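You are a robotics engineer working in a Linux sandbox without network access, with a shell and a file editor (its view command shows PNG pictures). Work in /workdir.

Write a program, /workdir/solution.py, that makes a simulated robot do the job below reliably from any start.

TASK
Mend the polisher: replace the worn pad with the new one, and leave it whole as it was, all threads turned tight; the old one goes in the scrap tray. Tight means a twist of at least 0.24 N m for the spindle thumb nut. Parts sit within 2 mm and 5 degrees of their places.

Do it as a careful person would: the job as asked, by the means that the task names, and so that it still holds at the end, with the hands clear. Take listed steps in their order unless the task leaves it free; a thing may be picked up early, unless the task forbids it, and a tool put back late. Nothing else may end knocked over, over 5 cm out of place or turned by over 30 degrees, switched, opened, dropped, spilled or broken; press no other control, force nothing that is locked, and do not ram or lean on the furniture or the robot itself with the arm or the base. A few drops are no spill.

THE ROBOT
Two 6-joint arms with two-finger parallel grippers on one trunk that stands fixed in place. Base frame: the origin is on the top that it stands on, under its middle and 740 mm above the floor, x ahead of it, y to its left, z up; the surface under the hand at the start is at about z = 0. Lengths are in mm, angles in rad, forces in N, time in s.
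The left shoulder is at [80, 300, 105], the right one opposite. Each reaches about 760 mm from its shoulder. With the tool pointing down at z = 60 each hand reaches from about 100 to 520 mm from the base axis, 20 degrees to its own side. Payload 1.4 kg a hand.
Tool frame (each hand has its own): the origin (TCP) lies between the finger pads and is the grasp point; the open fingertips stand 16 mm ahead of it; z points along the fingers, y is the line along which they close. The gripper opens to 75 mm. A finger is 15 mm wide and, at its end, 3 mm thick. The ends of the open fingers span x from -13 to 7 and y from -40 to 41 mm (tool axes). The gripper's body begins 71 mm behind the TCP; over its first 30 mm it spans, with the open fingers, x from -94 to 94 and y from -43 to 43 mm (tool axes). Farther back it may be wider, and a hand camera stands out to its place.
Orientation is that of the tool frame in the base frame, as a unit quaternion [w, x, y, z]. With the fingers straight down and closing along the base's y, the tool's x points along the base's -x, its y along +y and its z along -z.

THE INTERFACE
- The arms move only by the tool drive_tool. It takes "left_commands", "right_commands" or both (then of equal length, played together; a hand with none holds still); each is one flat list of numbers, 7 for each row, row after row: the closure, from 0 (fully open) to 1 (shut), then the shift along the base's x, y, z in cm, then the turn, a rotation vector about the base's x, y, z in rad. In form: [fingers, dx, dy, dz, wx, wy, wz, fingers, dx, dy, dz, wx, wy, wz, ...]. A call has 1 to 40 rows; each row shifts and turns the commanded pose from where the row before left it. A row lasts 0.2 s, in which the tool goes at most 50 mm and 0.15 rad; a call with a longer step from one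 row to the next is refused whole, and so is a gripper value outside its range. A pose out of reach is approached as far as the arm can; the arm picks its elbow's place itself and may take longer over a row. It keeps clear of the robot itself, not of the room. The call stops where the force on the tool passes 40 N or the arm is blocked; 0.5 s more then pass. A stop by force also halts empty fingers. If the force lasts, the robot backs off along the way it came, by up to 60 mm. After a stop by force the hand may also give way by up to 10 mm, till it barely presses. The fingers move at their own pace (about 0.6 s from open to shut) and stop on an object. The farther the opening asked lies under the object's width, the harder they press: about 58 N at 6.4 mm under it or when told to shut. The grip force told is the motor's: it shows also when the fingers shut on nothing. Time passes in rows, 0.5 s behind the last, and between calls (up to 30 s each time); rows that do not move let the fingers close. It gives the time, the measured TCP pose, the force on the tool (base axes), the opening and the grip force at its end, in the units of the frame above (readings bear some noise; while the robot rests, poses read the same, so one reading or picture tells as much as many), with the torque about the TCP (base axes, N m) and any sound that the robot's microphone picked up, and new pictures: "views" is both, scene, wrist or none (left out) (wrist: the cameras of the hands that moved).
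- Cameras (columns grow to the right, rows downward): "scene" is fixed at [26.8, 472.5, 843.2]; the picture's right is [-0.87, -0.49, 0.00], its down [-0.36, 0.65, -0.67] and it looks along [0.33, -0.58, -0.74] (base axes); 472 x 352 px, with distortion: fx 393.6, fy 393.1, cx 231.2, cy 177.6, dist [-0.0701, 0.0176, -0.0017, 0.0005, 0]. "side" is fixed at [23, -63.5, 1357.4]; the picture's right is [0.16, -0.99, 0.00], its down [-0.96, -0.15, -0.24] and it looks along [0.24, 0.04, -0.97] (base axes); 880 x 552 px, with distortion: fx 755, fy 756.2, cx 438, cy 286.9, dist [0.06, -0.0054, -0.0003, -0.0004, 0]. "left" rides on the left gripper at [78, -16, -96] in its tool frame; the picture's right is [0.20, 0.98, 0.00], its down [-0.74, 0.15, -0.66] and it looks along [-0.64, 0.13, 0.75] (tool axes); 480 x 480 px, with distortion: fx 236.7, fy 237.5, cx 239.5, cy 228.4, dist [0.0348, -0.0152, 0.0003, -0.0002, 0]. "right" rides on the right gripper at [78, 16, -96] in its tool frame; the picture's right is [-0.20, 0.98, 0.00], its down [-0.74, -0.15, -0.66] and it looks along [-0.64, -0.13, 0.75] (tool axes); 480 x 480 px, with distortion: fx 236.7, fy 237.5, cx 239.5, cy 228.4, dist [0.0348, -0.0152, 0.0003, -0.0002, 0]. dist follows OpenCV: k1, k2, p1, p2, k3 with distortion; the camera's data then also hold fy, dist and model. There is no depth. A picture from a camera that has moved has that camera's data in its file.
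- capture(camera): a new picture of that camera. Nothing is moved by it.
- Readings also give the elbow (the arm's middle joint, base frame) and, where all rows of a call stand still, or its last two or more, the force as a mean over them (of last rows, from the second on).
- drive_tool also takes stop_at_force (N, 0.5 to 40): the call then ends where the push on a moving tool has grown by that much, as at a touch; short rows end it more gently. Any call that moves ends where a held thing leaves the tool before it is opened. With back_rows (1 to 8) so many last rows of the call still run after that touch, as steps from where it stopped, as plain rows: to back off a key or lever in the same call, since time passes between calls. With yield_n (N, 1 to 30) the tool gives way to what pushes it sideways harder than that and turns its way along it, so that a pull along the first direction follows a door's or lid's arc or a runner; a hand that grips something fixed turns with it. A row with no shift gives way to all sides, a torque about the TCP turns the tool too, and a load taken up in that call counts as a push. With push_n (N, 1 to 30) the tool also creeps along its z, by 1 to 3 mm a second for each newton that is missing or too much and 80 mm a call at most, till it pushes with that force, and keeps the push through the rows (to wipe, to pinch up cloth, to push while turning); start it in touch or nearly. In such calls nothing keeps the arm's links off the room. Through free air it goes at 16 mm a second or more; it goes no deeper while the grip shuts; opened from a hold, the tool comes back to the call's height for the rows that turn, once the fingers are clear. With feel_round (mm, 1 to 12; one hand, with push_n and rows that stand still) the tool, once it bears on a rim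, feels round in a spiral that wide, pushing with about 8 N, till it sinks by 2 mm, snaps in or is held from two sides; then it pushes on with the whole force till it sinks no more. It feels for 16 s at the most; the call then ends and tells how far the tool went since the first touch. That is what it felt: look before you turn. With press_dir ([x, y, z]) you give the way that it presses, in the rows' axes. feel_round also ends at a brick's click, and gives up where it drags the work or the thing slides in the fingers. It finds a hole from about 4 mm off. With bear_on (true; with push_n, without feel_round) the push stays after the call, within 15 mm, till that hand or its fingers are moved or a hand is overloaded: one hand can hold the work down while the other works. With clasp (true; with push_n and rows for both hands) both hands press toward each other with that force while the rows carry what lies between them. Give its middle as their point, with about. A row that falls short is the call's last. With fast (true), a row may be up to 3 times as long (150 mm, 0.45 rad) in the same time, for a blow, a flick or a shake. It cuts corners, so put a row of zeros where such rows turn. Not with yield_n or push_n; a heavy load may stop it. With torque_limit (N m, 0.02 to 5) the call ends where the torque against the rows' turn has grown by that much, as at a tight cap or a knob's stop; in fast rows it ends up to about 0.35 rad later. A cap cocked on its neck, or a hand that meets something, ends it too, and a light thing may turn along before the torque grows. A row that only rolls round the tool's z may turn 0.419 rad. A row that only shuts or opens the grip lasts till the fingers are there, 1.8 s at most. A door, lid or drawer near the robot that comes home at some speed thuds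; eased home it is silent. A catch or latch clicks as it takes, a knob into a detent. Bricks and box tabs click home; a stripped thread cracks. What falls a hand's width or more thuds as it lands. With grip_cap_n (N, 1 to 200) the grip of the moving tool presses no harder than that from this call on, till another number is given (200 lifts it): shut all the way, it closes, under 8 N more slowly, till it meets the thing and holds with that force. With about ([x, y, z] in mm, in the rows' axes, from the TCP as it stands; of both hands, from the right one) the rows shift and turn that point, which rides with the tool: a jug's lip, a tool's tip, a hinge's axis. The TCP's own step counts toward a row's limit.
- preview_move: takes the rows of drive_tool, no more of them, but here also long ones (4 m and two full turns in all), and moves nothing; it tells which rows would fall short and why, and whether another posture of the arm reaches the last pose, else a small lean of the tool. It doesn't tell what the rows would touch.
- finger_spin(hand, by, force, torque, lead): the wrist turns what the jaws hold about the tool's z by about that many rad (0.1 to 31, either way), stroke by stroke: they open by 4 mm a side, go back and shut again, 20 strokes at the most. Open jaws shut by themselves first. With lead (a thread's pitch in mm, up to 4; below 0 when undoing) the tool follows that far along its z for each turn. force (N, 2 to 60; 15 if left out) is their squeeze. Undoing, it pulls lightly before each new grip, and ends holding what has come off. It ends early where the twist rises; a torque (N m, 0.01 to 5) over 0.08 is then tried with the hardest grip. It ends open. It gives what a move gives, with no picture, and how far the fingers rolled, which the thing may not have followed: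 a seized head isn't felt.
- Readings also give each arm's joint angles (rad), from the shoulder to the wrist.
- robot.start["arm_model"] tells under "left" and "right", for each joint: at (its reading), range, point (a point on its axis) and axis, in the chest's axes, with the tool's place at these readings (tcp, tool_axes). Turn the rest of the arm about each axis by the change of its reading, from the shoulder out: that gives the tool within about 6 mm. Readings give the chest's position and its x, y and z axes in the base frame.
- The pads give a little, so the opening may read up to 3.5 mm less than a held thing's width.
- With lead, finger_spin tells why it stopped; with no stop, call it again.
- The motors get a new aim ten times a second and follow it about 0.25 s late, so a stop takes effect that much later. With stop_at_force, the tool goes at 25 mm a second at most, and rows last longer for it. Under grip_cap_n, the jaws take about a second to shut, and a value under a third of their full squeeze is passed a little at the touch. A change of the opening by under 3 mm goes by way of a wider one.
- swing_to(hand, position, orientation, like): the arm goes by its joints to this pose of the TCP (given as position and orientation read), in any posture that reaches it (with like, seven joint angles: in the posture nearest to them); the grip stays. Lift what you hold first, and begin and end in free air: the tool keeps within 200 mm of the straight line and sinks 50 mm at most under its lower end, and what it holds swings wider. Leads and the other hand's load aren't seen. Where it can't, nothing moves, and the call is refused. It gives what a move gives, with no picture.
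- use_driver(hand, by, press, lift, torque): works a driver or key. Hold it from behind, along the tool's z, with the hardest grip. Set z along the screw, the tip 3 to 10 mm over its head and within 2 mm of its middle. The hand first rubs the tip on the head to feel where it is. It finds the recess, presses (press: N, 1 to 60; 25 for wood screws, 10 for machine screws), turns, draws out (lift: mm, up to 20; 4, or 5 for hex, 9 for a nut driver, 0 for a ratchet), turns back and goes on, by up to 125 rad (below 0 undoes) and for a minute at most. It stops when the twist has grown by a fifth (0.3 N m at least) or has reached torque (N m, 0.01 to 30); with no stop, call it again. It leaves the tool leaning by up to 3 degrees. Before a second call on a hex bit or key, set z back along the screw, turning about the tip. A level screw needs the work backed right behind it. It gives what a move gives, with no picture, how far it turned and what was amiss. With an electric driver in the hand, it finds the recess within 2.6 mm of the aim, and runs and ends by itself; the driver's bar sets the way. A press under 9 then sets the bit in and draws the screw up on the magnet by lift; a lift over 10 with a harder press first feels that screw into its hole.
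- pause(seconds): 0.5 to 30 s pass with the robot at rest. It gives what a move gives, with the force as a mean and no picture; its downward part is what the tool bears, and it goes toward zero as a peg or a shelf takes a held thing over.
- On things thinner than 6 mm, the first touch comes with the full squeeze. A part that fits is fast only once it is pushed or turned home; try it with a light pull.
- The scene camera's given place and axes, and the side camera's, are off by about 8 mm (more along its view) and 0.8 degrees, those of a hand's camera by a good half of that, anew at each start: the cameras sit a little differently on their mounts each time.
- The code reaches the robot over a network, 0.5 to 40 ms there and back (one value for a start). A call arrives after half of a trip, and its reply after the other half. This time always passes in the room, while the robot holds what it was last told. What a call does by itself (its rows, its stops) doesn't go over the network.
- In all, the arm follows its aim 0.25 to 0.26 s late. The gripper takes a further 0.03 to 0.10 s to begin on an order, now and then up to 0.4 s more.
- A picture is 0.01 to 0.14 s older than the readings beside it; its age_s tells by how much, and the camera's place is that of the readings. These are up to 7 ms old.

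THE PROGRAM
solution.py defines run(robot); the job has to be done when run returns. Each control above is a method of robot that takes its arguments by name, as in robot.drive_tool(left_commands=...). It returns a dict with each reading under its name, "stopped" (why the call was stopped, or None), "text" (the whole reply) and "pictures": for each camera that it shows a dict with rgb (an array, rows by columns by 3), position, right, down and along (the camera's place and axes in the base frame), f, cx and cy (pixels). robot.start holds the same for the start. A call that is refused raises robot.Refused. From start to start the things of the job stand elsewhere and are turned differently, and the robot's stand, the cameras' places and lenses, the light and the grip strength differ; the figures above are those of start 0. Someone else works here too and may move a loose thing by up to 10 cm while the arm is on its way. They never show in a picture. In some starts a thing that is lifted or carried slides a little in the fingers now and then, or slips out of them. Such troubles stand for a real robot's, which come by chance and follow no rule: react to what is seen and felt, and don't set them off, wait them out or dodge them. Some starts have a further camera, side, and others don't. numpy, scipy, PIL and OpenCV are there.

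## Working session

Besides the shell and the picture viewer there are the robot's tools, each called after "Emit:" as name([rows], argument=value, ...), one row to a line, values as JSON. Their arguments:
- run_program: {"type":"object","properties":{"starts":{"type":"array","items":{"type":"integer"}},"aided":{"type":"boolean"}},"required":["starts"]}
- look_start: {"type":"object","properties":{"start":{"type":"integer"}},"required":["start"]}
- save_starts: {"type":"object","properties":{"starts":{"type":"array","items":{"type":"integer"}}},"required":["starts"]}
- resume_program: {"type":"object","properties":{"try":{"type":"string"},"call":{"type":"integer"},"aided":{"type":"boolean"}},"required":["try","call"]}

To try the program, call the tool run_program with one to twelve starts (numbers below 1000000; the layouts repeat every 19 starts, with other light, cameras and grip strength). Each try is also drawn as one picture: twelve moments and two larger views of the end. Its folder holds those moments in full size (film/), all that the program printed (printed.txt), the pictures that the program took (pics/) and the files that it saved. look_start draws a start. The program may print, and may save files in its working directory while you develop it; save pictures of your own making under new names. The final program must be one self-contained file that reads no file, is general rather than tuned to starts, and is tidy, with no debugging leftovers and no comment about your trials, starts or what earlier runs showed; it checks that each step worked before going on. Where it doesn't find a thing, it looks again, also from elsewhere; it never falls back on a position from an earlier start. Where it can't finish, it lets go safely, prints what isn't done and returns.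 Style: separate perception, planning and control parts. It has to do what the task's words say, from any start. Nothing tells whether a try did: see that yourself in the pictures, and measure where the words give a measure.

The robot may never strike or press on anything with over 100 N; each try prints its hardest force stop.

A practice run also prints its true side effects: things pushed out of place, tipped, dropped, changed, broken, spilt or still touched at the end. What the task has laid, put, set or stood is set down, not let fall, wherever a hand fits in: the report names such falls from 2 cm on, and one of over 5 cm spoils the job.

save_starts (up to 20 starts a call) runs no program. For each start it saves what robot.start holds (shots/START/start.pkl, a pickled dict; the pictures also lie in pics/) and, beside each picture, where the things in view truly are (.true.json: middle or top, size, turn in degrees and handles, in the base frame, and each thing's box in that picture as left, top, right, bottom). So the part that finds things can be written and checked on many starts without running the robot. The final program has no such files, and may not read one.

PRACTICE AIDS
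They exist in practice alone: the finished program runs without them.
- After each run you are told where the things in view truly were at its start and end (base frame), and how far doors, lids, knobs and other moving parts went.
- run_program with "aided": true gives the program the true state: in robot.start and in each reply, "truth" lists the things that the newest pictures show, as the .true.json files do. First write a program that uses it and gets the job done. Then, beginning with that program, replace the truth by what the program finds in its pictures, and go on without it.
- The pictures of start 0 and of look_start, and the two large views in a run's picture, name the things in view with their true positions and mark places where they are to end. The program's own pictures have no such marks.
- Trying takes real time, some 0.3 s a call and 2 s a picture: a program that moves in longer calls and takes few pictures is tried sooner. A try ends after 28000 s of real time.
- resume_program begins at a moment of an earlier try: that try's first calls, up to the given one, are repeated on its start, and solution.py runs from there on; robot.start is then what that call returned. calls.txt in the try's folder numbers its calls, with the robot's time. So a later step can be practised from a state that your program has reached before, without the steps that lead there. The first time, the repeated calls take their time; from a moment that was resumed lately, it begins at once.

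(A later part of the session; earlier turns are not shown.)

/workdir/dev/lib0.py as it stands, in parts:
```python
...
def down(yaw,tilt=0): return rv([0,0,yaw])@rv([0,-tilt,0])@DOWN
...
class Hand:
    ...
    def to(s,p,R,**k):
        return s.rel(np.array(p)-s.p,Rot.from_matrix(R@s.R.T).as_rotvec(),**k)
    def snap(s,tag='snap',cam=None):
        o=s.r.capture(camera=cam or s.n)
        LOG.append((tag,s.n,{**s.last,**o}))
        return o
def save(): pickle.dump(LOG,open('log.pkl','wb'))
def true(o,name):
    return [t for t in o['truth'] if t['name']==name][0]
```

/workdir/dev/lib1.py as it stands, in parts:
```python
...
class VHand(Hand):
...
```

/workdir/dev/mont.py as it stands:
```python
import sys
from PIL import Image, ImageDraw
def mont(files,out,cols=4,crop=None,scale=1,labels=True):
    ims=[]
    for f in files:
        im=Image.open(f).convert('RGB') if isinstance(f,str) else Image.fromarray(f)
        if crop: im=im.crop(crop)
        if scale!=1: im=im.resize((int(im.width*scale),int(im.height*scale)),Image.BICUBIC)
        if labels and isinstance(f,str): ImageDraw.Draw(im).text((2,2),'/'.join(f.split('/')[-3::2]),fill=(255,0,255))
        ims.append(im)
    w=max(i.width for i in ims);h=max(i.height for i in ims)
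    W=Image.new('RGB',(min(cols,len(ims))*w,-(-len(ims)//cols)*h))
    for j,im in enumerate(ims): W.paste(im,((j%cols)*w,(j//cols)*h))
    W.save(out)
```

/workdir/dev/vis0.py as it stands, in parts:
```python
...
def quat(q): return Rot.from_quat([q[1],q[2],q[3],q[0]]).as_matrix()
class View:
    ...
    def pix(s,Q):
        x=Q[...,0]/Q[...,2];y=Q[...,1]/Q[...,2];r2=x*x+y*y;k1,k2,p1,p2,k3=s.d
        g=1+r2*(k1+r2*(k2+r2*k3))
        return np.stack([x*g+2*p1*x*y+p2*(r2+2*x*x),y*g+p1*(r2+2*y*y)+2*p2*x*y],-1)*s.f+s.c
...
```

```bash
cd /workdir; f=$(ls -d runs/* | tail -1); grep -E '^(grip|turn|pull|   see)' $f/printed.txt | sed -E 's/ q=.*stop=/ /; s/box .*b nut/nut/; s/, \(.n pad.*//' | cut -c1-170 | head -64
```

```text
   see see n 90 rel [  6.2 -10.6 159.6] tilt [-0.8 -1.6] dp [ 2.2 -2.1  1.1] dR [-2.2  0.9 -0.8] nut', [171.0, 17.0, 109.0], -91.0, 0)
   see see n 104 rel [ -2.1  -2.7 136.5] tilt [0.2 0.4] dp [ 1.5 -4.9 -0.3] dR [-1.4  0.3 -0.4] nut', [171.0, 17.0, 109.0], -91.0, 0)
grip t=9.9 p=[168.0, 21.0, 121.7] tilt=[0.25 1.01] F=[0.3, 0.1, 1.0] M=[-0.15, 0.14, 0.1] w=30.1 g=49.3 None
turn t=14.9 p=[170.8, 21.1, 123.3] tilt=[ 0.1  -1.67] F=[0.2, 2.3, 0.3] M=[0.35, -0.42, -0.07] w=30.3 g=50.0 None
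pull t=16.0 p=[171.0, 20.0, 123.6] tilt=[-0.24 -2.18] F=[-2.0, -5.7, -7.6] M=[0.84, -0.55, -0.02] w=30.4 g=49.6 None
   see see n 106 rel [  2.6  -0.3 121.8] tilt [ 0.  -3.3] dp [ 2.6 -3.3 -1.8] dR [-1.1 -0.3 -0.3] nut', [171.0, 17.0, 110.0], 80.0, 0)
grip t=24.9 p=[169.2, 20.3, 121.9] tilt=[0.42 1.45] F=[-0.6, -1.4, -0.6] M=[0.09, 0.06, 0.05] w=30.9 g=25.9 None
turn t=29.9 p=[170.1, 21.1, 123.3] tilt=[-0.72 -1.72] F=[0.3, 4.9, 2.1] M=[0.29, -0.22, -0.13] w=31.3 g=27.6 None
pull t=31.0 p=[171.2, 20.1, 123.7] tilt=[-0.89 -2.5 ] F=[-1.3, -4.1, -6.1] M=[0.54, -0.29, -0.07] w=31.3 g=28.2 None
   see see n 101 rel [  2.    0.4 122.1] tilt [-0.6 -3.9] dp [ 1.8 -2.7 -1.6] dR [-1.4 -0.3 -0.2] nut', [171.0, 17.0, 110.0], -109.0, 0)
grip t=40.5 p=[168.8, 20.7, 122.1] tilt=[0.33 0.77] F=[0.1, 0.5, 1.1] M=[-0.09, 0.01, 0.04] w=30.9 g=27.2 None
turn t=45.5 p=[170.4, 21.2, 123.6] tilt=[-0.56 -1.52] F=[0.7, 2.7, 0.9] M=[0.23, -0.18, -0.08] w=31.3 g=28.0 None
pull t=46.6 p=[170.6, 20.2, 124.0] tilt=[-0.7 -2.2] F=[-1.2, -2.0, -4.4] M=[0.36, -0.27, 0.01] w=31.3 g=28.5 None
   see see n 104 rel [ 2.400e+00 -1.000e-01  1.225e+02] tilt [-0.1 -3.6] dp [ 2.8 -3.3 -1.5] dR [-1.4 -0.6 -0.5] nut', [171.0, 17.0, 111.0], 61.0, 0)
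grip t=55.7 p=[169.7, 20.4, 123.0] tilt=[0.26 1.12] F=[0.1, 1.1, 0.7] M=[-0.17, 0.04, 0.02] w=30.3 g=27.2 None
turn t=60.6 p=[169.8, 21.4, 123.9] tilt=[-0.2  -1.48] F=[0.7, 3.6, 2.5] M=[0.04, -0.13, -0.12] w=30.4 g=28.6 None
pull t=61.8 p=[169.4, 20.6, 124.2] tilt=[-0.27 -1.82] F=[-0.8, -5.2, -7.3] M=[0.27, -0.24, 0.01] w=30.4 g=28.2 None
   see see n 108 rel [  1.7  -0.4 122.4] tilt [-0.  -2.8] dp [ 3.3 -4.  -1.8] dR [-1.  -0.3 -0.5] nut', [171.0, 17.0, 111.0], -129.0, 0)
grip t=70.7 p=[169.5, 20.3, 124.0] tilt=[0.28 1.23] F=[-0.9, -1.1, -0.1] M=[-0.09, -0.05, 0.02] w=30.8 g=26.1 None
turn t=75.7 p=[169.9, 21.3, 124.8] tilt=[-0.3  -1.93] F=[0.7, 1.1, 0.8] M=[0.42, -0.12, -0.09] w=31.3 g=28.2 None
pull t=76.8 p=[169.8, 20.4, 125.5] tilt=[-0.62 -2.33] F=[-0.3, -5.3, -6.4] M=[0.36, -0.21, 0.0] w=31.3 g=28.1 None
   see see n 108 rel [  2.2  -0.4 123.4] tilt [-0.3 -3.3] dp [ 3.4 -3.8 -2.1] dR [-1.  -0.3 -0.6] nut', [171.0, 17.0, 112.0], 42.0, 0)
grip t=85.8 p=[168.9, 20.4, 124.0] tilt=[0.36 0.99] F=[-2.9, -6.5, -0.6] M=[0.42, -0.18, -0.04] w=30.9 g=29.4 None
turn t=90.7 p=[170.4, 20.7, 125.3] tilt=[-0.31 -1.46] F=[-0.4, 3.0, 1.6] M=[0.2, -0.2, -0.1] w=31.1 g=30.6 None
pull t=91.8 p=[170.6, 20.1, 125.5] tilt=[-0.56 -2.11] F=[0.0, -3.8, -5.4] M=[0.32, -0.25, -0.09] w=31.3 g=31.2 None
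   see see n 105 rel [  1.6  -0.2 123.7] tilt [-0.2 -3.1] dp [ 2.  -3.3 -1.8] dR [-1.  -0.4 -0.5] nut', [171.0, 17.0, 113.0], -149.0, 0)
grip t=101.5 p=[169.4, 20.7, 126.4] tilt=[0.38 1.11] F=[0.0, 1.9, 1.9] M=[-0.3, 0.05, 0.06] w=30.4 g=29.3 None
turn t=106.5 p=[171.1, 20.9, 127.7] tilt=[-0.85 -2.28] F=[-0.7, -0.5, 2.0] M=[0.41, -0.32, -0.08] w=30.6 g=30.7 None
pull t=107.7 p=[170.7, 20.5, 128.1] tilt=[-0.91 -2.62] F=[0.0, -1.9, -4.5] M=[0.31, -0.23, -0.05] w=30.8 g=31.2 None
   see see n 101 rel [  2.3   0.2 126.6] tilt [-0.4 -4.1] dp [ 2.6 -3.3 -1.5] dR [-1.5 -0.5 -0.5] nut', [171.0, 17.0, 113.0], 21.0, 0)
grip t=117.0 p=[170.4, 20.2, 125.7] tilt=[0.38 1.11] F=[0.6, 0.9, 0.3] M=[-0.12, 0.05, 0.02] w=30.8 g=26.3 None
turn t=121.9 p=[169.9, 21.2, 126.7] tilt=[-0.85 -1.22] F=[-0.6, 2.2, 1.0] M=[0.22, -0.16, -0.1] w=31.1 g=27.8 None
pull t=123.1 p=[170.4, 20.3, 126.9] tilt=[-1.11 -1.87] F=[-0.8, -2.7, -6.6] M=[0.31, -0.16, -0.05] w=31.1 g=27.0 None
   see see n 98 rel [1.500e+00 1.000e-01 1.251e+02] tilt [-0.9 -2.9] dp [ 2.1 -3.2 -1.8] dR [-1.1 -0.2 -0.3] nut', [171.0, 17.0, 114.0], -168.0, 0)
grip t=133.6 p=[169.4, 20.5, 127.0] tilt=[0.38 1.11] F=[-0.3, 0.1, -0.1] M=[-0.07, 0.02, 0.01] w=30.9 g=26.0 None
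turn t=138.5 p=[169.8, 21.6, 128.0] tilt=[-0.58 -2.1 ] F=[0.7, -1.2, 0.1] M=[0.29, -0.25, -0.06] w=31.5 g=28.5 None
pull t=139.7 p=[170.0, 20.5, 128.5] tilt=[-0.61 -2.8 ] F=[0.4, -2.2, -3.2] M=[0.39, -0.3, -0.06] w=31.5 g=29.1 None
   see see n 108 rel [  1.9   0.  126.8] tilt [-0.3 -3.9] dp [ 2.9 -3.5 -1.7] dR [-1.1 -0.3 -0.4] nut', [171.0, 17.0, 114.0], 2.0, 0)
grip t=149.0 p=[170.7, 20.1, 125.4] tilt=[0.26 1.12] F=[-0.6, -0.6, -0.2] M=[0.0, -0.1, 0.01] w=30.4 g=26.6 None
turn t=153.9 p=[169.9, 21.2, 126.6] tilt=[-0.32 -1.46] F=[-0.6, 0.3, 1.4] M=[0.33, -0.27, -0.11] w=30.4 g=27.7 None
pull t=155.1 p=[169.9, 20.8, 126.9] tilt=[-0.59 -2.22] F=[-0.7, -2.6, -5.0] M=[0.26, -0.19, -0.04] w=30.6 g=27.7 None
   see see n 108 rel [  1.7   0.  125.5] tilt [-0.5 -3.2] dp [ 2.8 -3.8 -1.4] dR [-1.  -0.1 -0.4] nut', [171.0, 17.0, 115.0], 172.0, 0)
grip t=164.1 p=[170.3, 20.1, 126.7] tilt=[0.48 0.98] F=[-2.7, -3.6, -0.2] M=[0.0, -0.08, -0.02] w=30.8 g=26.7 None
turn t=169.1 p=[170.0, 21.5, 127.7] tilt=[-0.86 -1.81] F=[0.7, 1.7, 1.2] M=[0.31, -0.18, -0.09] w=31.1 g=27.9 None
pull t=170.2 p=[169.5, 20.7, 128.1] tilt=[-1.   -2.48] F=[-1.6, -3.5, -7.7] M=[0.46, -0.2, -0.07] w=31.1 g=28.7 None
   see see n 105 rel [  1.6  -0.3 126.2] tilt [-0.7 -3.4] dp [ 3.1 -4.  -1.9] dR [-1.  -0.3 -0.8] nut', [171.0, 17.0, 115.0], -17.0, 0)
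grip t=180.0 p=[168.7, 20.5, 127.2] tilt=[0.26 1.12] F=[-1.0, -0.1, -0.6] M=[-0.27, -0.04, 0.0] w=30.9 g=28.9 None
turn t=184.9 p=[170.7, 20.9, 128.6] tilt=[ 0.02 -1.53] F=[0.4, 2.0, 0.9] M=[0.32, -0.21, -0.07] w=31.3 g=30.0 None
pull t=186.1 p=[170.7, 19.9, 128.9] tilt=[-0.32 -2.04] F=[-0.6, -4.2, -6.7] M=[0.3, -0.21, -0.07] w=31.3 g=30.6 None
   see see n 107 rel [  2.7  -0.6 127.4] tilt [ 0.2 -3.3] dp [ 3.  -3.5 -1.5] dR [-1.2 -0.6 -0.5] nut', [171.0, 17.0, 116.0], 153.0, 0)
grip t=195.1 p=[168.7, 20.6, 127.6] tilt=[0.39 1.22] F=[-1.0, -1.4, -0.2] M=[0.28, -0.09, -0.03] w=30.4 g=29.1 None
turn t=200.0 p=[170.2, 21.0, 129.4] tilt=[-0.8  -2.17] F=[-0.3, -0.3, -1.0] M=[-0.01, -0.07, -0.06] w=30.4 g=28.6 None
pull t=201.2 p=[170.5, 21.6, 134.6] tilt=[-0.76 -1.95] F=[-0.5, -0.2, -1.0] M=[-0.01, -0.01, -0.02] w=30.4 g=28.6 None
   see see n 92 rel [  2.6   0.8 133.5] tilt [-0.4 -3.4] dp [ 3.1 -3.8 -1.1] dR [-1.4 -0.4 -0.4] nut', [171.0, 18.0, 122.0], -37.0, 3)
grip t=210.3 p=[170.0, 20.1, 134.0] tilt=[0.28 1.23] F=[-0.5, 1.2, -0.1] M=[-0.24, -0.09, -0.02] w=30.8 g=26.4 None
turn t=213.2 p=[177.4, 40.7, 135.2] tilt=[0.74 5.64] F=[-0.1, 0.4, 0.0] M=[0.0, 0.05, 0.04] w=0.0 g=8.0 stopped in row 12 (right hand): the held thing left the tool; the 
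pull t=214.3 p=[178.0, 39.5, 142.6] tilt=[0.74 5.63] F=[-1.9, -1.3, -1.0] M=[0.09, 0.0, -0.01] w=0.0 g=38.5 None
   see see n 97 rel [  6.7  17.9 141.6] tilt [0.8 4.7] dp [-0.3 -4.6 -1. ] dR [-0.9 -0.  -0.1] nut', [171.0, 17.0, 116.0], -40.0, 0)
```

```bash
cd /workdir
ls -l --time-style=full-iso runs/004_start1 runs/004_start1/pics | awk '{print $7,$9}' | grep -v json | head -50; ls -l --time-style=full-iso runs/003_start1 runs/002_start1| awk '{print $7,$9}'
```

```text
 
 
00:00:00.000000000 calls.txt
21:58:55.848769476 film
00:00:00.000000000 film.png
21:58:00.712769476 log.pkl
21:58:00.504123649 pics
21:58:00.676769476 printed.txt
21:49:46.281171812 solution.py
 
 
 
00:00:00.000000000 000_left.png
00:00:00.000000000 000_right.png
00:00:00.000000000 000_scene.png
00:00:00.000000000 000_side.png
00:00:00.000000000 003_right.png
00:00:00.000000000 006_right.png
00:00:00.000000000 013_right.png
00:00:00.000000000 023_right.png
00:00:00.000000000 033_right.png
00:00:00.000000000 043_right.png
00:00:00.000000000 053_right.png
00:00:00.000000000 063_right.png
00:00:00.000000000 073_right.png
00:00:00.000000000 083_right.png
00:00:00.000000000 093_right.png
00:00:00.000000000 103_right.png
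00:00:00.000000000 112_right.png
00:00:00.000000000 122_right.png
00:00:00.000000000 131_right.png
00:00:00.000000000 140_right.png
 
 
00:00:00.000000000 calls.txt
20:07:59.520769476 film
00:00:00.000000000 film.png
20:07:52.140769476 log.pkl
20:07:51.819613561 pics
20:07:50.884076674 printed.txt
20:06:49.076709519 solution.py
 
 
 
00:00:00.000000000 calls.txt
21:11:42.708769476 film
00:00:00.000000000 film.png
21:10:31.068769476 log.pkl
21:10:30.937257935 pics
21:10:31.056769476 printed.txt
20:59:27.374187389 solution.py
```

```bash
cd /workdir
cat > dev/e4.py <<'EOF'
def run(robot):
    c=np.array(true(robot.start,'spindle polisher')['centre'])*[1,1,0]
    H={n:VHand(robot,n) for n in('right','left')}
    for n,h in H.items():
        sy=300 if n=='left' else -300
        b=np.arctan2(c[1]-sy,c[0]-60)
        h.to([230,sy*.85,190],down(b*.5,.4))
        h.to(c+[0,0,185],down(b,.35)); h.snap()
        for r,t,z in((0,.3,150),(1.2,.3,150),(0,.3,165),(-1.2,.3,150),(-.6,0,145),(0,.55,175)):
            h.to(c+[0,0,z],down(b+r,t),hold=1); h.snap()
        h.to([200,sy*.9,200],down(b,.5)); h.snap('survey')
    r,l=H['right'],H['left']
    l.to([230,230,260],down(-np.pi/2,.9)); 
    for yaw in (0,np.pi/2,2.5):
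        r.to([230,-80,160],down(yaw,0)); r.snap('grip','left')
    save()
EOF
cat dev/lib0.py dev/vis0.py dev/lib1.py dev/e4.py > solution.py
```

```text
(no output)
```

Emit:
run_program(starts=[3,6,9,17], aided=true)

```text
start 3: the program ran to its end; ended at 46 s after 41 calls; force stops 0; side effects: none; picture: runs/005_start3/film.png
truly, at the start (base frame, mm): spindle polisher middle [168.0, 0.0, 58.0], turned -98.0 degrees; new pad middle [238.0, -146.0, 21.0], turned -87.0 degrees; clamp flange middle [168.0, 0.0, 97.0], turned -98.0 degrees; spindle thumb nut middle [168.0, 0.0, 109.0], turned -98.0 degrees; worn pad middle [168.0, 0.0, 81.0], turned -98.0 degrees; scrap top [315.0, 160.0, 4.0], turned -90.0 degrees; red plug middle [230.0, -290.0, 7.0], turned 90.0 degrees; pad board middle [238.0, -146.0, 4.0], turned -87.0 degrees; yellow plug middle [230.0, -355.0, 7.0], turned 90.0 degrees; scrap tray middle [315.0, 160.0, 15.0], turned -90.0 degrees; blue plug middle [230.0, -420.0, 7.0], turned 90.0 degrees; polisher leaflet middle [493.0, -40.0, 303.0], turned -89.0 degrees; wiring chart middle [491.0, -520.0, 303.0], turned -90.0 degrees
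truly, at the end (base frame, mm): spindle polisher middle [168.0, 0.0, 58.0], turned -98.0 degrees; new pad middle [238.0, -146.0, 21.0], turned -87.0 degrees; clamp flange middle [168.0, 0.0, 97.0], turned -98.0 degrees; spindle thumb nut middle [168.0, 0.0, 109.0], turned -98.0 degrees; worn pad middle [168.0, 0.0, 81.0], turned -98.0 degrees; scrap top [315.0, 160.0, 4.0], turned -90.0 degrees; pad board middle [238.0, -146.0, 4.0], turned -87.0 degrees; scrap tray middle [315.0, 160.0, 15.0], turned -90.0 degrees; red plug middle [230.0, -290.0, 7.0], turned 90.0 degrees; polisher leaflet middle [493.0, -40.0, 303.0], turned -89.0 degrees; yellow plug middle [230.0, -355.0, 7.0], turned 90.0 degrees; blue plug middle [230.0, -420.0, 7.0], turned 90.0 degrees
 tilt=[10.15 28.05] F=[0.3, -1.6, -1.7] M=[0.05, 0.0, -0.05] w=75.0 g=0.1 q=[1.22, -0.14, 0.0, 1.806, 0.927, 1.569, 0.002] stop=None
rel t=19.3 p=[196.0, -248.0, 193.9] tilt=[ 9.38 25.8 ] F=[1.5, -1.8, 0.2] M=[0.02, 0.01, 0.09] w=75.0 g=0.1 q=[0.108, -0.574, 0.0, 1.95, 1.531, 1.126, -1.068] stop=None
rel t=21.0 p=[230.1, 253.5, 190.9] tilt=[ 18.55 -12.52] F=[2.2, -1.2, 2.6] M=[0.03, -0.05, 0.05] w=75.0 g=0.2 q=[0.218, -0.508, 0.0, 1.936, 1.337, 1.426, -0.361] stop=None
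rel t=23.1 p=[165.3, 3.2, 184.4] tilt=[  6.54 -18.77] F=[-1.5, 4.4, -4.2] M=[-0.05, -0.02, 0.0] w=75.0 g=0.1 q=[1.227, 0.026, 0.0, 1.56, 1.201, 1.567, 0.005] stop=None
rel t=24.1 p=[167.8, 0.0, 151.4] tilt=[  5.37 -15.75] F=[0.0, -1.3, 1.2] M=[0.04, -0.03, -0.01] w=75.0 g=0.0 q=[1.223, 0.075, 0.0, 1.634, 1.136, 1.564, -0.009] stop=None
rel t=26.6 p=[169.6, -1.0, 147.7] tilt=[16.76 -0.5 ] F=[-0.3, 0.9, -1.8] M=[-0.02, -0.01, 0.01] w=75.0 g=0.1 q=[1.241, 0.148, 0.0, 1.555, 1.33, 1.848, 1.194] stop=None
rel t=29.2 p=[168.8, -1.2, 163.5] tilt=[  6.25 -15.82] F=[-0.2, 0.2, -1.4] M=[0.0, -0.02, 0.03] w=75.0 g=0.1 q=[1.227, 0.082, 0.0, 1.578, 1.182, 1.58, 0.009] stop=None
rel t=31.7 p=[167.3, 0.8, 152.5] tilt=[-12.96 -11.25] F=[-1.9, 3.8, -1.4] M=[-0.02, -0.04, 0.04] w=75.0 g=0.1 q=[1.203, 0.141, 0.0, 1.543, 1.351, 1.285, -1.208] stop=None
rel t=33.5 p=[167.6, -2.2, 144.3] tilt=[-0.48  0.06] F=[-1.0, 1.1, -1.4] M=[-0.03, 0.02, -0.02] w=75.0 g=0.1 q=[1.293, 0.342, 0.0, 1.346, 1.457, 1.562, -0.529] stop=None
rel t=35.4 p=[167.5, 0.6, 173.6] tilt=[  9.98 -27.62] F=[1.0, -1.0, 0.6] M=[0.03, 0.03, 0.0] w=75.0 g=0.1 q=[1.227, -0.141, 0.0, 1.808, 0.934, 1.574, -0.002] stop=None
rel t=37.6 p=[202.4, 249.0, 197.7] tilt=[  9.6  -26.17] F=[-1.2, -2.3, -3.3] M=[0.04, -0.01, 0.04] w=75.0 g=0.1 q=[0.087, -0.55, 0.0, 1.927, 1.531, 1.115, -1.077] stop=None
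rel t=38.3 p=[202.9, 247.1, 198.2] tilt=[  9.6  -26.77] F=[-1.1, 0.0, -0.3] M=[0.0, 0.05, 0.01] w=75.0 g=0.0 q=[0.087, -0.55, 0.0, 1.925, 1.531, 1.103, -1.082] stop=None
rel t=40.8 p=[233.7, -80.2, 162.8] tilt=[0.46 0.12] F=[-3.9, -4.2, -2.6] M=[-0.02, -0.11, -0.06] w=75.0 g=0.1 q=[0.792, 0.143, 0.0, 1.518, 1.471, 1.576, 0.792] stop=None
rel t=43.8 p=[228.6, -78.5, 159.7] tilt=[-0.08 -0.41] F=[1.5, 1.2, 0.1] M=[0.01, 0.0, -0.03] w=75.0 g=0.0 q=[1.007, 0.176, 0.0, 1.496, 1.475, 1.574, -0.562] stop=None
rel t=45.7 p=[229.6, -78.7, 159.5] tilt=[0.04 0.11] F=[1.5, 2.8, 1.5] M=[0.0, 0.1, -0.07] w=75.0 g=0.0 q=[1.073, 0.04, 0.0, 1.646, 1.452, 1.571, -1.426] stop=None

start 6: the program ran to its end; ended at 45 s after 41 calls; force stops 0; side effects: none; picture: runs/005_start6/film.png
truly, at the start (base frame, mm): spindle polisher middle [255.0, -23.0, 58.0], turned -94.0 degrees; new pad middle [219.0, -169.0, 21.0], turned -94.0 degrees; clamp flange middle [255.0, -23.0, 97.0], turned -94.0 degrees; spindle thumb nut middle [255.0, -23.0, 109.0], turned -94.0 degrees; worn pad middle [255.0, -23.0, 81.0], turned -94.0 degrees; scrap top [365.0, 160.0, 4.0], turned -90.0 degrees; red plug middle [280.0, -290.0, 7.0], turned 90.0 degrees; yellow plug middle [280.0, -355.0, 7.0], turned 90.0 degrees; blue plug middle [280.0, -420.0, 7.0], turned 90.0 degrees; scrap tray middle [365.0, 160.0, 15.0], turned -90.0 degrees; pad board middle [219.0, -169.0, 4.0], turned -94.0 degrees; wiring chart middle [541.0, -520.0, 303.0], turned -90.0 degrees; polisher leaflet middle [545.0, -71.0, 303.0], turned -92.0 degrees
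truly, at the end (base frame, mm): spindle polisher middle [255.0, -23.0, 58.0], turned -94.0 degrees; new pad middle [219.0, -169.0, 21.0], turned -94.0 degrees; clamp flange middle [255.0, -23.0, 97.0], turned -94.0 degrees; spindle thumb nut middle [255.0, -23.0, 109.0], turned -94.0 degrees; worn pad middle [255.0, -23.0, 81.0], turned -94.0 degrees; scrap top [365.0, 160.0, 4.0], turned -90.0 degrees; pad board middle [219.0, -169.0, 4.0], turned -94.0 degrees; red plug middle [280.0, -290.0, 7.0], turned 90.0 degrees; scrap tray middle [365.0, 160.0, 15.0], turned -90.0 degrees; polisher leaflet middle [545.0, -71.0, 303.0], turned -92.0 degrees; yellow plug middle [280.0, -355.0, 7.0], turned 90.0 degrees; blue plug middle [280.0, -420.0, 7.0], turned 90.0 degrees
=[0.9, 1.3, 1.3] M=[-0.03, -0.03, -0.01] w=74.9 g=0.0 q=[0.955, -0.065, 0.0, 1.742, 0.925, 1.571, 0.0] stop=None
rel t=18.8 p=[198.8, -271.2, 198.7] tilt=[15.36 22.59] F=[0.0, 0.8, -1.8] M=[-0.04, -0.06, -0.03] w=74.9 g=0.1 q=[-0.042, -0.599, 0.0, 1.941, 1.522, 1.154, -0.949] stop=None
rel t=20.3 p=[230.3, 255.2, 190.9] tilt=[ 19.75 -10.97] F=[1.1, 2.0, 2.3] M=[0.0, 0.04, -0.04] w=74.9 g=0.0 q=[0.218, -0.517, 0.0, 1.941, 1.325, 1.459, -0.272] stop=None
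rel t=22.4 p=[254.1, -23.0, 185.4] tilt=[ 10.15 -16.72] F=[-3.2, 6.2, -5.2] M=[-0.09, -0.06, 0.05] w=74.9 g=0.0 q=[1.03, 0.279, 0.0, 1.262, 1.251, 1.571, 0.003] stop=None
rel t=23.6 p=[254.2, -23.5, 150.0] tilt=[  8.67 -14.56] F=[-2.5, 5.0, -3.0] M=[0.03, -0.06, 0.02] w=74.9 g=0.1 q=[1.03, 0.302, 0.0, 1.367, 1.171, 1.569, -0.002] stop=None
rel t=26.2 p=[256.0, -21.8, 149.0] tilt=[16.38  2.63] F=[-0.9, 1.9, -0.9] M=[-0.03, 0.02, -0.01] w=74.9 g=0.0 q=[1.038, 0.38, 0.0, 1.253, 1.398, 1.843, 1.19] stop=None
rel t=28.7 p=[254.7, -23.4, 162.0] tilt=[  8.72 -14.11] F=[0.1, -0.1, -0.6] M=[0.01, 0.02, 0.02] w=74.9 g=0.1 q=[1.028, 0.319, 0.0, 1.297, 1.234, 1.573, 0.007] stop=None
rel t=31.3 p=[255.2, -23.0, 154.2] tilt=[-10.29 -13.76] F=[-0.1, 1.1, -0.4] M=[0.01, 0.0, -0.01] w=74.9 g=0.1 q=[1.007, 0.38, 0.0, 1.234, 1.415, 1.285, -1.206] stop=None
rel t=32.8 p=[255.8, -21.9, 145.0] tilt=[-0.73 -2.63] F=[1.4, -2.0, 2.5] M=[0.01, 0.02, 0.01] w=74.9 g=0.1 q=[1.077, 0.552, 0.0, 1.031, 1.524, 1.538, -0.614] stop=None
rel t=34.8 p=[253.5, -23.8, 173.3] tilt=[ 15.02 -25.31] F=[0.0, 0.1, -0.3] M=[-0.02, 0.01, -0.01] w=74.9 g=0.1 q=[1.03, 0.082, 0.0, 1.593, 0.925, 1.567, 0.005] stop=None
rel t=37.2 p=[202.2, 270.2, 198.8] tilt=[ 14.69 -23.1 ] F=[0.9, -1.8, -1.9] M=[0.08, -0.05, 0.07] w=74.9 g=0.0 q=[-0.035, -0.585, 0.0, 1.936, 1.522, 1.147, -0.995] stop=None
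rel t=37.9 p=[202.2, 269.4, 199.9] tilt=[ 14.3  -23.81] F=[-0.7, -0.2, -0.7] M=[0.01, -0.01, 0.01] w=74.9 g=0.0 q=[-0.044, -0.578, 0.0, 1.929, 1.532, 1.131, -1.018] stop=None
rel t=40.1 p=[231.3, -80.3, 161.5] tilt=[ 0.8  -0.34] F=[-2.8, -3.0, -2.3] M=[0.03, -0.04, 0.04] w=74.9 g=0.0 q=[0.803, 0.14, 0.0, 1.529, 1.468, 1.585, 0.803] stop=None
rel t=43.0 p=[230.8, -78.9, 160.6] tilt=[-0.08 -0.57] F=[0.2, -1.7, -0.6] M=[-0.03, 0.04, -0.09] w=74.9 g=0.1 q=[0.998, 0.182, 0.0, 1.487, 1.48, 1.574, -0.565] stop=None
rel t=45.0 p=[229.8, -79.5, 159.3] tilt=[-0.43 -0.22] F=[0.0, 1.1, 0.4] M=[0.01, 0.03, -0.05] w=74.9 g=0.1 q=[1.07, 0.047, 0.0, 1.642, 1.459, 1.567, -1.429] stop=None

start 9: the program ran to its end; ended at 47 s after 41 calls; force stops 0; side effects: none; picture: runs/005_start9/film.png
truly, at the start (base frame, mm): spindle polisher middle [230.0, -5.0, 58.0], turned -88.0 degrees; new pad middle [315.0, -152.0, 21.0], turned -83.0 degrees; clamp flange middle [230.0, -5.0, 97.0], turned -88.0 degrees; spindle thumb nut middle [230.0, -5.0, 109.0], turned -88.0 degrees; worn pad middle [230.0, -5.0, 81.0], turned -88.0 degrees; scrap top [415.0, 160.0, 4.0], turned -90.0 degrees; red plug middle [330.0, -290.0, 7.0], turned 90.0 degrees; yellow plug middle [330.0, -355.0, 7.0], turned 90.0 degrees; scrap tray middle [415.0, 160.0, 15.0], turned -90.0 degrees; blue plug middle [330.0, -420.0, 7.0], turned 90.0 degrees; pad board middle [315.0, -152.0, 4.0], turned -83.0 degrees; wiring chart middle [591.0, -520.0, 303.0], turned -90.0 degrees; polisher leaflet middle [593.0, -44.0, 303.0], turned -91.0 degrees
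truly, at the end (base frame, mm): spindle polisher middle [230.0, -5.0, 58.0], turned -88.0 degrees; new pad middle [315.0, -152.0, 21.0], turned -83.0 degrees; clamp flange middle [230.0, -5.0, 97.0], turned -88.0 degrees; spindle thumb nut middle [230.0, -5.0, 109.0], turned -88.0 degrees; worn pad middle [230.0, -5.0, 81.0], turned -88.0 degrees; scrap top [415.0, 160.0, 4.0], turned -90.0 degrees; pad board middle [315.0, -152.0, 4.0], turned -83.0 degrees; red plug middle [330.0, -290.0, 7.0], turned 90.0 degrees; scrap tray middle [415.0, 160.0, 15.0], turned -90.0 degrees; yellow plug middle [330.0, -355.0, 7.0], turned 90.0 degrees; polisher leaflet middle [593.0, -44.0, 303.0], turned -91.0 degrees; blue plug middle [330.0, -420.0, 7.0], turned 90.0 degrees
.07 25.54] F=[1.6, 3.7, 3.4] M=[-0.06, 0.04, -0.05] w=75.0 g=0.0 q=[1.049, -0.056, 0.0, 1.731, 0.922, 1.578, 0.002] stop=None
rel t=19.2 p=[201.0, -268.0, 196.6] tilt=[13.79 23.46] F=[1.3, 1.1, 0.3] M=[0.0, -0.01, 0.0] w=75.0 g=0.0 q=[-0.023, -0.585, 0.0, 1.943, 1.525, 1.141, -1.012] stop=None
rel t=21.0 p=[232.6, 256.0, 189.9] tilt=[ 19.44 -11.1 ] F=[1.3, 1.1, 2.6] M=[-0.02, 0.04, -0.05] w=75.0 g=0.0 q=[0.211, -0.504, 0.0, 1.941, 1.323, 1.45, -0.297] stop=None
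rel t=23.4 p=[227.3, -4.6, 185.5] tilt=[  9.58 -17.36] F=[-2.5, 4.6, -3.4] M=[-0.01, 0.01, 0.06] w=75.0 g=0.1 q=[1.068, 0.157, 0.0, 1.412, 1.22, 1.571, 0.009] stop=None
rel t=24.6 p=[230.4, -6.4, 150.7] tilt=[  8.05 -14.89] F=[1.6, -3.2, 2.3] M=[0.06, 0.04, -0.02] w=75.0 g=0.0 q=[1.063, 0.194, 0.0, 1.501, 1.147, 1.567, -0.005] stop=None
rel t=27.2 p=[229.9, -4.6, 148.8] tilt=[16.67  2.04] F=[-1.4, 2.9, -1.5] M=[-0.02, 0.0, -0.01] w=75.0 g=0.0 q=[1.079, 0.258, 0.0, 1.417, 1.354, 1.848, 1.199] stop=None
rel t=29.8 p=[230.0, -4.2, 163.5] tilt=[  8.78 -14.19] F=[-0.7, 0.9, -0.2] M=[-0.02, -0.02, 0.03] w=75.0 g=0.2 q=[1.066, 0.199, 0.0, 1.443, 1.206, 1.585, 0.007] stop=None
rel t=32.4 p=[229.9, -5.2, 151.8] tilt=[-11.1  -13.36] F=[-1.2, 0.8, -2.0] M=[-0.02, 0.01, 0.01] w=75.0 g=0.1 q=[1.04, 0.265, 0.0, 1.396, 1.374, 1.283, -1.204] stop=None
rel t=34.2 p=[230.2, -5.7, 145.3] tilt=[-0.34 -0.31] F=[0.6, -0.1, 1.0] M=[-0.03, -0.01, 0.0] w=75.0 g=0.1 q=[1.124, 0.464, 0.0, 1.169, 1.506, 1.564, -0.538] stop=None
rel t=36.2 p=[230.1, -6.2, 174.6] tilt=[ 14.11 -25.74] F=[0.7, -0.7, 1.1] M=[0.01, 0.02, -0.03] w=75.0 g=0.0 q=[1.063, -0.019, 0.0, 1.695, 0.929, 1.567, -0.009] stop=None
rel t=38.6 p=[200.9, 265.4, 199.1] tilt=[ 13.62 -24.  ] F=[-0.3, 2.0, 0.6] M=[-0.05, 0.08, -0.08] w=75.0 g=0.1 q=[-0.012, -0.579, 0.0, 1.932, 1.531, 1.136, -1.011] stop=None
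rel t=39.5 p=[201.9, 264.5, 200.3] tilt=[ 13.51 -24.3 ] F=[-0.1, -0.5, -0.5] M=[0.0, 0.0, -0.03] w=75.0 g=0.0 q=[-0.012, -0.576, 0.0, 1.927, 1.532, 1.129, -1.016] stop=None
rel t=41.8 p=[230.1, -80.5, 161.4] tilt=[0.57 0.23] F=[1.4, -0.8, 0.1] M=[0.01, -0.02, 0.06] w=75.0 g=0.1 q=[0.801, 0.129, 0.0, 1.541, 1.459, 1.574, 0.796] stop=None
rel t=44.8 p=[230.0, -78.7, 159.8] tilt=[-0.24 -0.24] F=[1.5, 0.5, 1.3] M=[0.04, 0.02, -0.04] w=75.0 g=0.0 q=[1.0, 0.182, 0.0, 1.491, 1.478, 1.569, -0.565] stop=None
rel t=46.8 p=[230.2, -80.1, 160.0] tilt=[-0.11  0.04] F=[1.5, 1.5, 0.9] M=[-0.05, 0.01, -0.02] w=75.0 g=0.0 q=[1.068, 0.04, 0.0, 1.646, 1.456, 1.569, -1.429] stop=None

start 17: the program ran to its end; ended at 45 s after 41 calls; force stops 0; side effects: none; picture: runs/005_start17/film.png
truly, at the start (base frame, mm): spindle polisher middle [254.0, 3.0, 58.0], turned -113.0 degrees; new pad middle [245.0, -184.0, 21.0], turned -111.0 degrees; clamp flange middle [254.0, 3.0, 97.0], turned -113.0 degrees; spindle thumb nut middle [254.0, 3.0, 109.0], turned -113.0 degrees; worn pad middle [254.0, 3.0, 81.0], turned -113.0 degrees; scrap top [415.0, 160.0, 4.0], turned -90.0 degrees; red plug middle [330.0, -290.0, 7.0], turned 90.0 degrees; yellow plug middle [330.0, -355.0, 7.0], turned 90.0 degrees; scrap tray middle [415.0, 160.0, 15.0], turned -90.0 degrees; blue plug middle [330.0, -420.0, 7.0], turned 90.0 degrees; pad board middle [245.0, -184.0, 4.0], turned -111.0 degrees; wiring chart middle [591.0, -520.0, 303.0], turned -90.0 degrees; polisher leaflet middle [598.0, -59.0, 303.0], turned -91.0 degrees
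truly, at the end (base frame, mm): spindle polisher middle [254.0, 3.0, 58.0], turned -113.0 degrees; new pad middle [245.0, -184.0, 21.0], turned -111.0 degrees; clamp flange middle [254.0, 3.0, 97.0], turned -113.0 degrees; spindle thumb nut middle [254.0, 3.0, 109.0], turned -113.0 degrees; worn pad middle [254.0, 3.0, 81.0], turned -113.0 degrees; scrap top [415.0, 160.0, 4.0], turned -90.0 degrees; pad board middle [245.0, -184.0, 4.0], turned -111.0 degrees; red plug middle [330.0, -290.0, 7.0], turned 90.0 degrees; scrap tray middle [415.0, 160.0, 15.0], turned -90.0 degrees; yellow plug middle [330.0, -355.0, 7.0], turned 90.0 degrees; polisher leaflet middle [598.0, -59.0, 303.0], turned -91.0 degrees; blue plug middle [330.0, -420.0, 7.0], turned 90.0 degrees
ilt=[16.15 25.24] F=[0.7, 1.7, 0.7] M=[-0.02, 0.0, -0.02] w=74.9 g=0.1 q=[1.0, 0.012, 0.0, 1.665, 0.915, 1.569, 0.003] stop=None
rel t=19.1 p=[199.6, -270.6, 199.1] tilt=[15.06 22.92] F=[-1.3, 3.0, -4.1] M=[-0.03, -0.03, -0.07] w=74.9 g=0.1 q=[-0.04, -0.597, 0.0, 1.939, 1.525, 1.148, -0.981] stop=None
rel t=20.9 p=[229.6, 255.7, 191.2] tilt=[ 19.8  -10.63] F=[-1.3, -1.1, -1.2] M=[0.01, -0.04, 0.03] w=74.9 g=0.2 q=[0.216, -0.517, 0.0, 1.941, 1.328, 1.463, -0.253] stop=None
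rel t=23.0 p=[255.0, 2.7, 183.8] tilt=[ 10.87 -16.41] F=[-3.6, 6.7, -3.7] M=[-0.06, -0.03, 0.01] w=74.9 g=0.2 q=[0.991, 0.187, 0.0, 1.382, 1.22, 1.573, -0.003] stop=None
rel t=23.9 p=[253.7, 3.0, 152.2] tilt=[  9.09 -14.12] F=[0.0, 0.2, 1.3] M=[0.03, 0.01, 0.0] w=74.9 g=0.1 q=[0.991, 0.211, 0.0, 1.475, 1.157, 1.569, -0.005] stop=None
rel t=26.5 p=[253.5, 3.2, 148.3] tilt=[16.53  3.1 ] F=[-2.4, 1.7, -0.8] M=[-0.02, 0.03, 0.02] w=74.9 g=0.1 q=[1.009, 0.279, 0.0, 1.395, 1.356, 1.847, 1.203] stop=None
rel t=29.0 p=[254.2, 2.8, 164.3] tilt=[  9.71 -13.75] F=[-0.7, 0.7, -0.7] M=[-0.04, 0.0, 0.02] w=74.9 g=0.0 q=[0.998, 0.222, 0.0, 1.412, 1.21, 1.583, 0.007] stop=None
rel t=31.6 p=[255.0, 2.5, 151.1] tilt=[-10.13 -13.82] F=[-2.9, 2.7, -2.5] M=[-0.07, 0.0, -0.01] w=74.9 g=0.0 q=[0.97, 0.295, 0.0, 1.361, 1.382, 1.285, -1.211] stop=None
rel t=33.3 p=[254.0, 3.8, 145.6] tilt=[ 0.08 -0.24] F=[-0.4, 2.4, -1.1] M=[-0.03, 0.02, -0.07] w=74.9 g=0.1 q=[1.054, 0.482, 0.0, 1.141, 1.515, 1.571, -0.538] stop=None
rel t=35.2 p=[253.7, 1.9, 173.1] tilt=[ 15.85 -24.94] F=[1.7, -2.9, 0.6] M=[0.05, 0.05, 0.02] w=74.9 g=0.1 q=[0.991, -0.003, 0.0, 1.684, 0.918, 1.564, -0.002] stop=None
rel t=37.4 p=[201.9, 269.5, 200.2] tilt=[ 15.26 -23.12] F=[-1.4, -1.2, -2.8] M=[0.05, -0.06, 0.06] w=74.9 g=0.2 q=[-0.035, -0.59, 0.0, 1.934, 1.518, 1.147, -0.963] stop=None
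rel t=38.1 p=[203.6, 266.7, 203.1] tilt=[ 14.84 -24.68] F=[0.0, -0.7, -1.0] M=[0.05, 0.0, 0.02] w=74.9 g=0.1 q=[-0.051, -0.578, 0.0, 1.92, 1.531, 1.11, -1.007] stop=None
rel t=40.2 p=[230.4, -81.6, 159.6] tilt=[0.34 0.57] F=[-1.1, -2.6, -2.0] M=[-0.02, 0.0, 0.1] w=74.9 g=0.0 q=[0.794, 0.127, 0.0, 1.552, 1.452, 1.567, 0.791] stop=None
rel t=43.1 p=[229.2, -78.8, 160.5] tilt=[-0.08 -0.57] F=[0.8, 1.0, -0.1] M=[0.01, -0.03, -0.02] w=74.9 g=0.2 q=[1.004, 0.182, 0.0, 1.489, 1.482, 1.574, -0.557] stop=None
rel t=45.1 p=[230.9, -81.1, 159.8] tilt=[0.11 0.33] F=[2.2, 4.2, 3.7] M=[-0.06, 0.02, -0.02] w=74.9 g=0.2 q=[1.065, 0.031, 0.0, 1.655, 1.449, 1.569, -1.44] stop=None
```

```bash
cd /workdir; for d in $(ls -d runs/* | tail -4); do ls -l --time-style=full-iso $d | grep -E 'solution|log.pkl|film$' | awk '{printf "%s %s  ",substr($7,1,8),$9}'; tail -1 $d/calls.txt; done
```

```text
22:19:33 film  22:19:22 log.pkl  22:17:48 solution.py  41 45.1 s capture
22:19:33 film  22:19:22 log.pkl  22:17:48 solution.py  41 45.8 s capture
22:19:31 film  22:19:19 log.pkl  22:17:47 solution.py  41 45.0 s capture
22:19:33 film  22:19:22 log.pkl  22:17:49 solution.py  41 46.8 s capture
```

```bash
cd /workdir
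cat > dev/t5.py <<'EOF'
import sys; sys.path.insert(0,'dev')
from vis0 import *
from mont import mont
L=pickle.load(open('runs/005_start9/log.pkl','rb'))
ims=[]
for t,h,o in L:
    if t!='grip':continue
    v=View(o['pictures']['left']);Rt=quat(o['right_orientation']);pt=np.array(o['right_position'])
    g=(255*(v.rgb/255)**.5).astype(np.uint8);k=3;im=cv2.resize(g,None,fx=k,fy=k,interpolation=cv2.INTER_CUBIC)
    pr=lambda P:[tuple(np.round((u+.5)*k-.5).astype(int)) for u in v.pix((np.array(P,float)@Rt.T+pt-v.C)@v.R)]
    i=len(ims)
    for a in range(-150,101,25):
        for z in range(-250,26,25):
            P=[a,0,z] if i!=1 else [-44,a+25,z]
            cv2.circle(im,pr([P])[0],3 if z%100==0 and (a+25*(i==1))%100==0 else 1,(255,0,0),-1)
    u=pr([[0,0,-90]])[0];print(u)
    ims.append(im[max(0,u[1]-520):u[1]+280,max(0,u[0]-330):u[0]+330])
mont(ims,'pics/m.png',3)
EOF
python3 dev/t5.py
```

```text
(np.int64(334), np.int64(922))
(np.int64(340), np.int64(919))
(np.int64(339), np.int64(919))
```

View /workdir/pics/m.png

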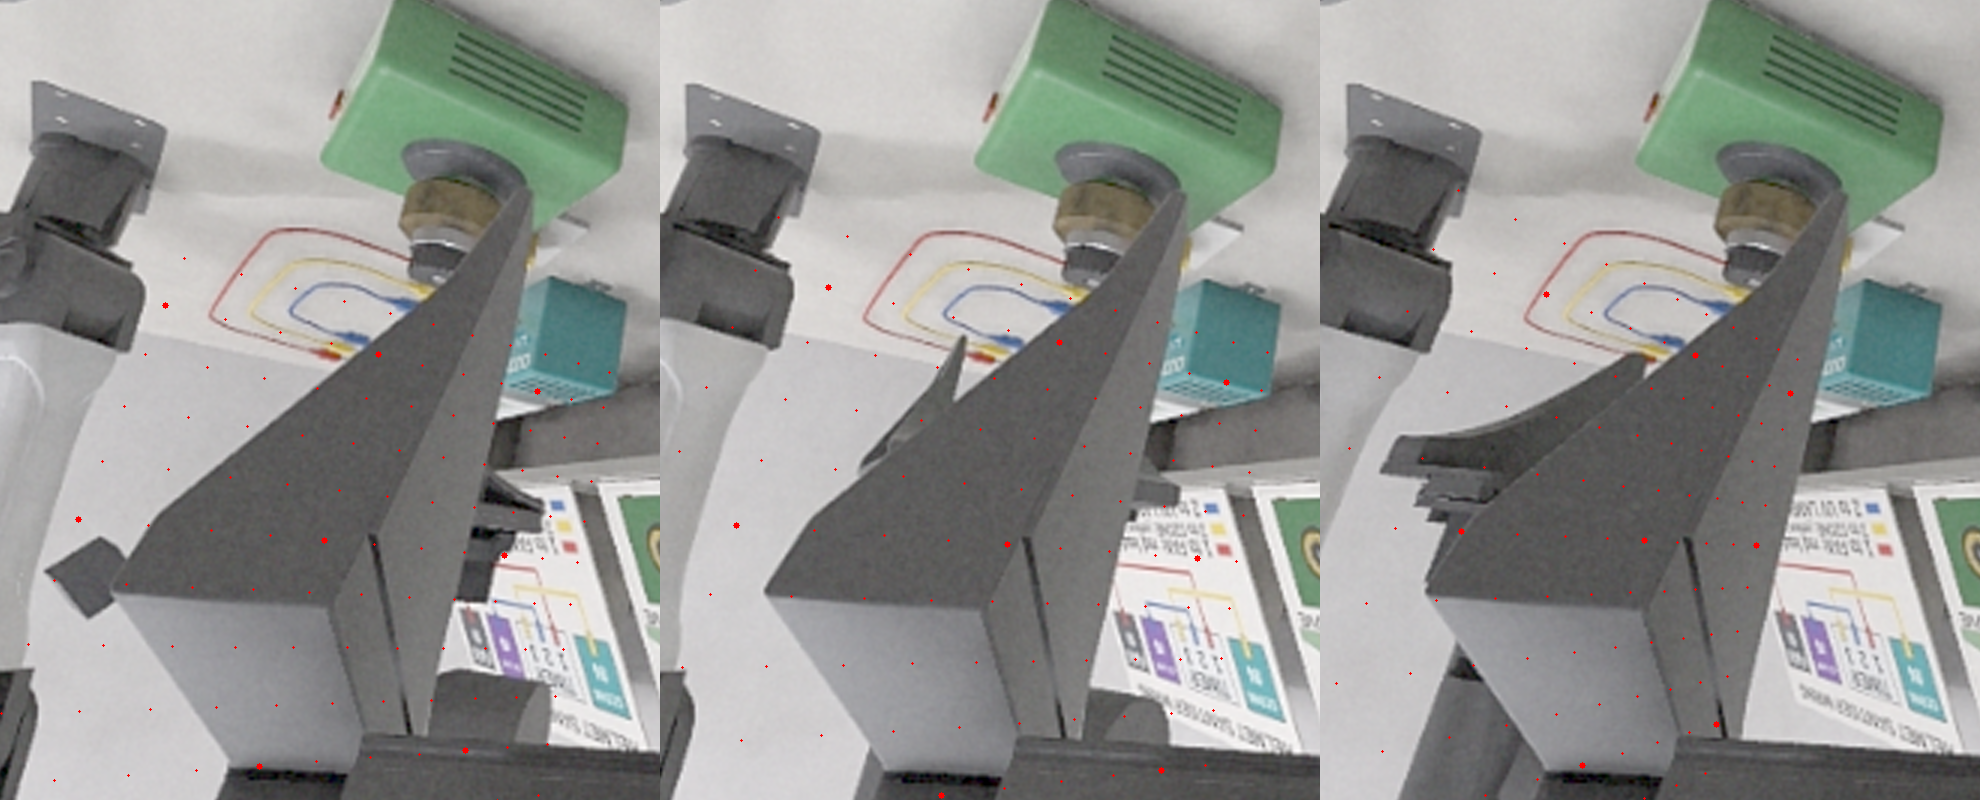

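```bash
cd /workdir; cat > dev/t5.py <<'EOF'
import sys; sys.path.insert(0,'dev')
from vis0 import *
from mont import mont
def boxes(h):
    cy=-16 if h=='left' else 16
    return [((-100,6),(-65,65),(-80,-58)),((-76,-12),(-32,32),(-150,-80)),((-120,-12),(-32,32),(-200,-135)),((68,106),(cy-16,cy+16),(-126,-88))]
ims=[]
for i,c,h in((10,'side','left'),(11,'side','left'),(8,'side','left'),(13,'scene','left'),(16,'scene','left'),(9,'scene','left'),(10,'scene','right'),(4,'scene','right')):
    o=pickle.load(open(f'shots/{i}/start.pkl','rb'))
    v=View(o['pictures'][c]);Rt=quat(o[h+'_orientation']);pt=np.array(o[h+'_position'])
    g=(255*(v.rgb/255)**.5).astype(np.uint8);k=3 if c=='side' else 4;im=cv2.resize(g,None,fx=k,fy=k,interpolation=cv2.INTER_CUBIC)
    pr=lambda P:[tuple(np.round((u+.5)*k-.5).astype(int)) for u in v.pix((np.array(P,float)@Rt.T+pt-v.C)@v.R)]
    for b in boxes(h):
        V=np.array([[x,y,z] for x in b[0] for y in b[1] for z in b[2]]);U=pr(V)
        for a in range(8):
            for e in(1,2,4):
                if not a&e: cv2.line(im,U[a],U[a|e],(255,0,0),1)
    for u in pr([[0,38,16],[0,-38,16]]): cv2.circle(im,u,3,(0,255,0),-1)
    u=pr([[-10,0,-90]])[0]
    ims.append(im[max(0,u[1]-280):u[1]+280,max(0,u[0]-240):u[0]+240])
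mont(ims,'pics/m.png',4)
EOF
python3 dev/t5.py
```

```text
(no output)
```

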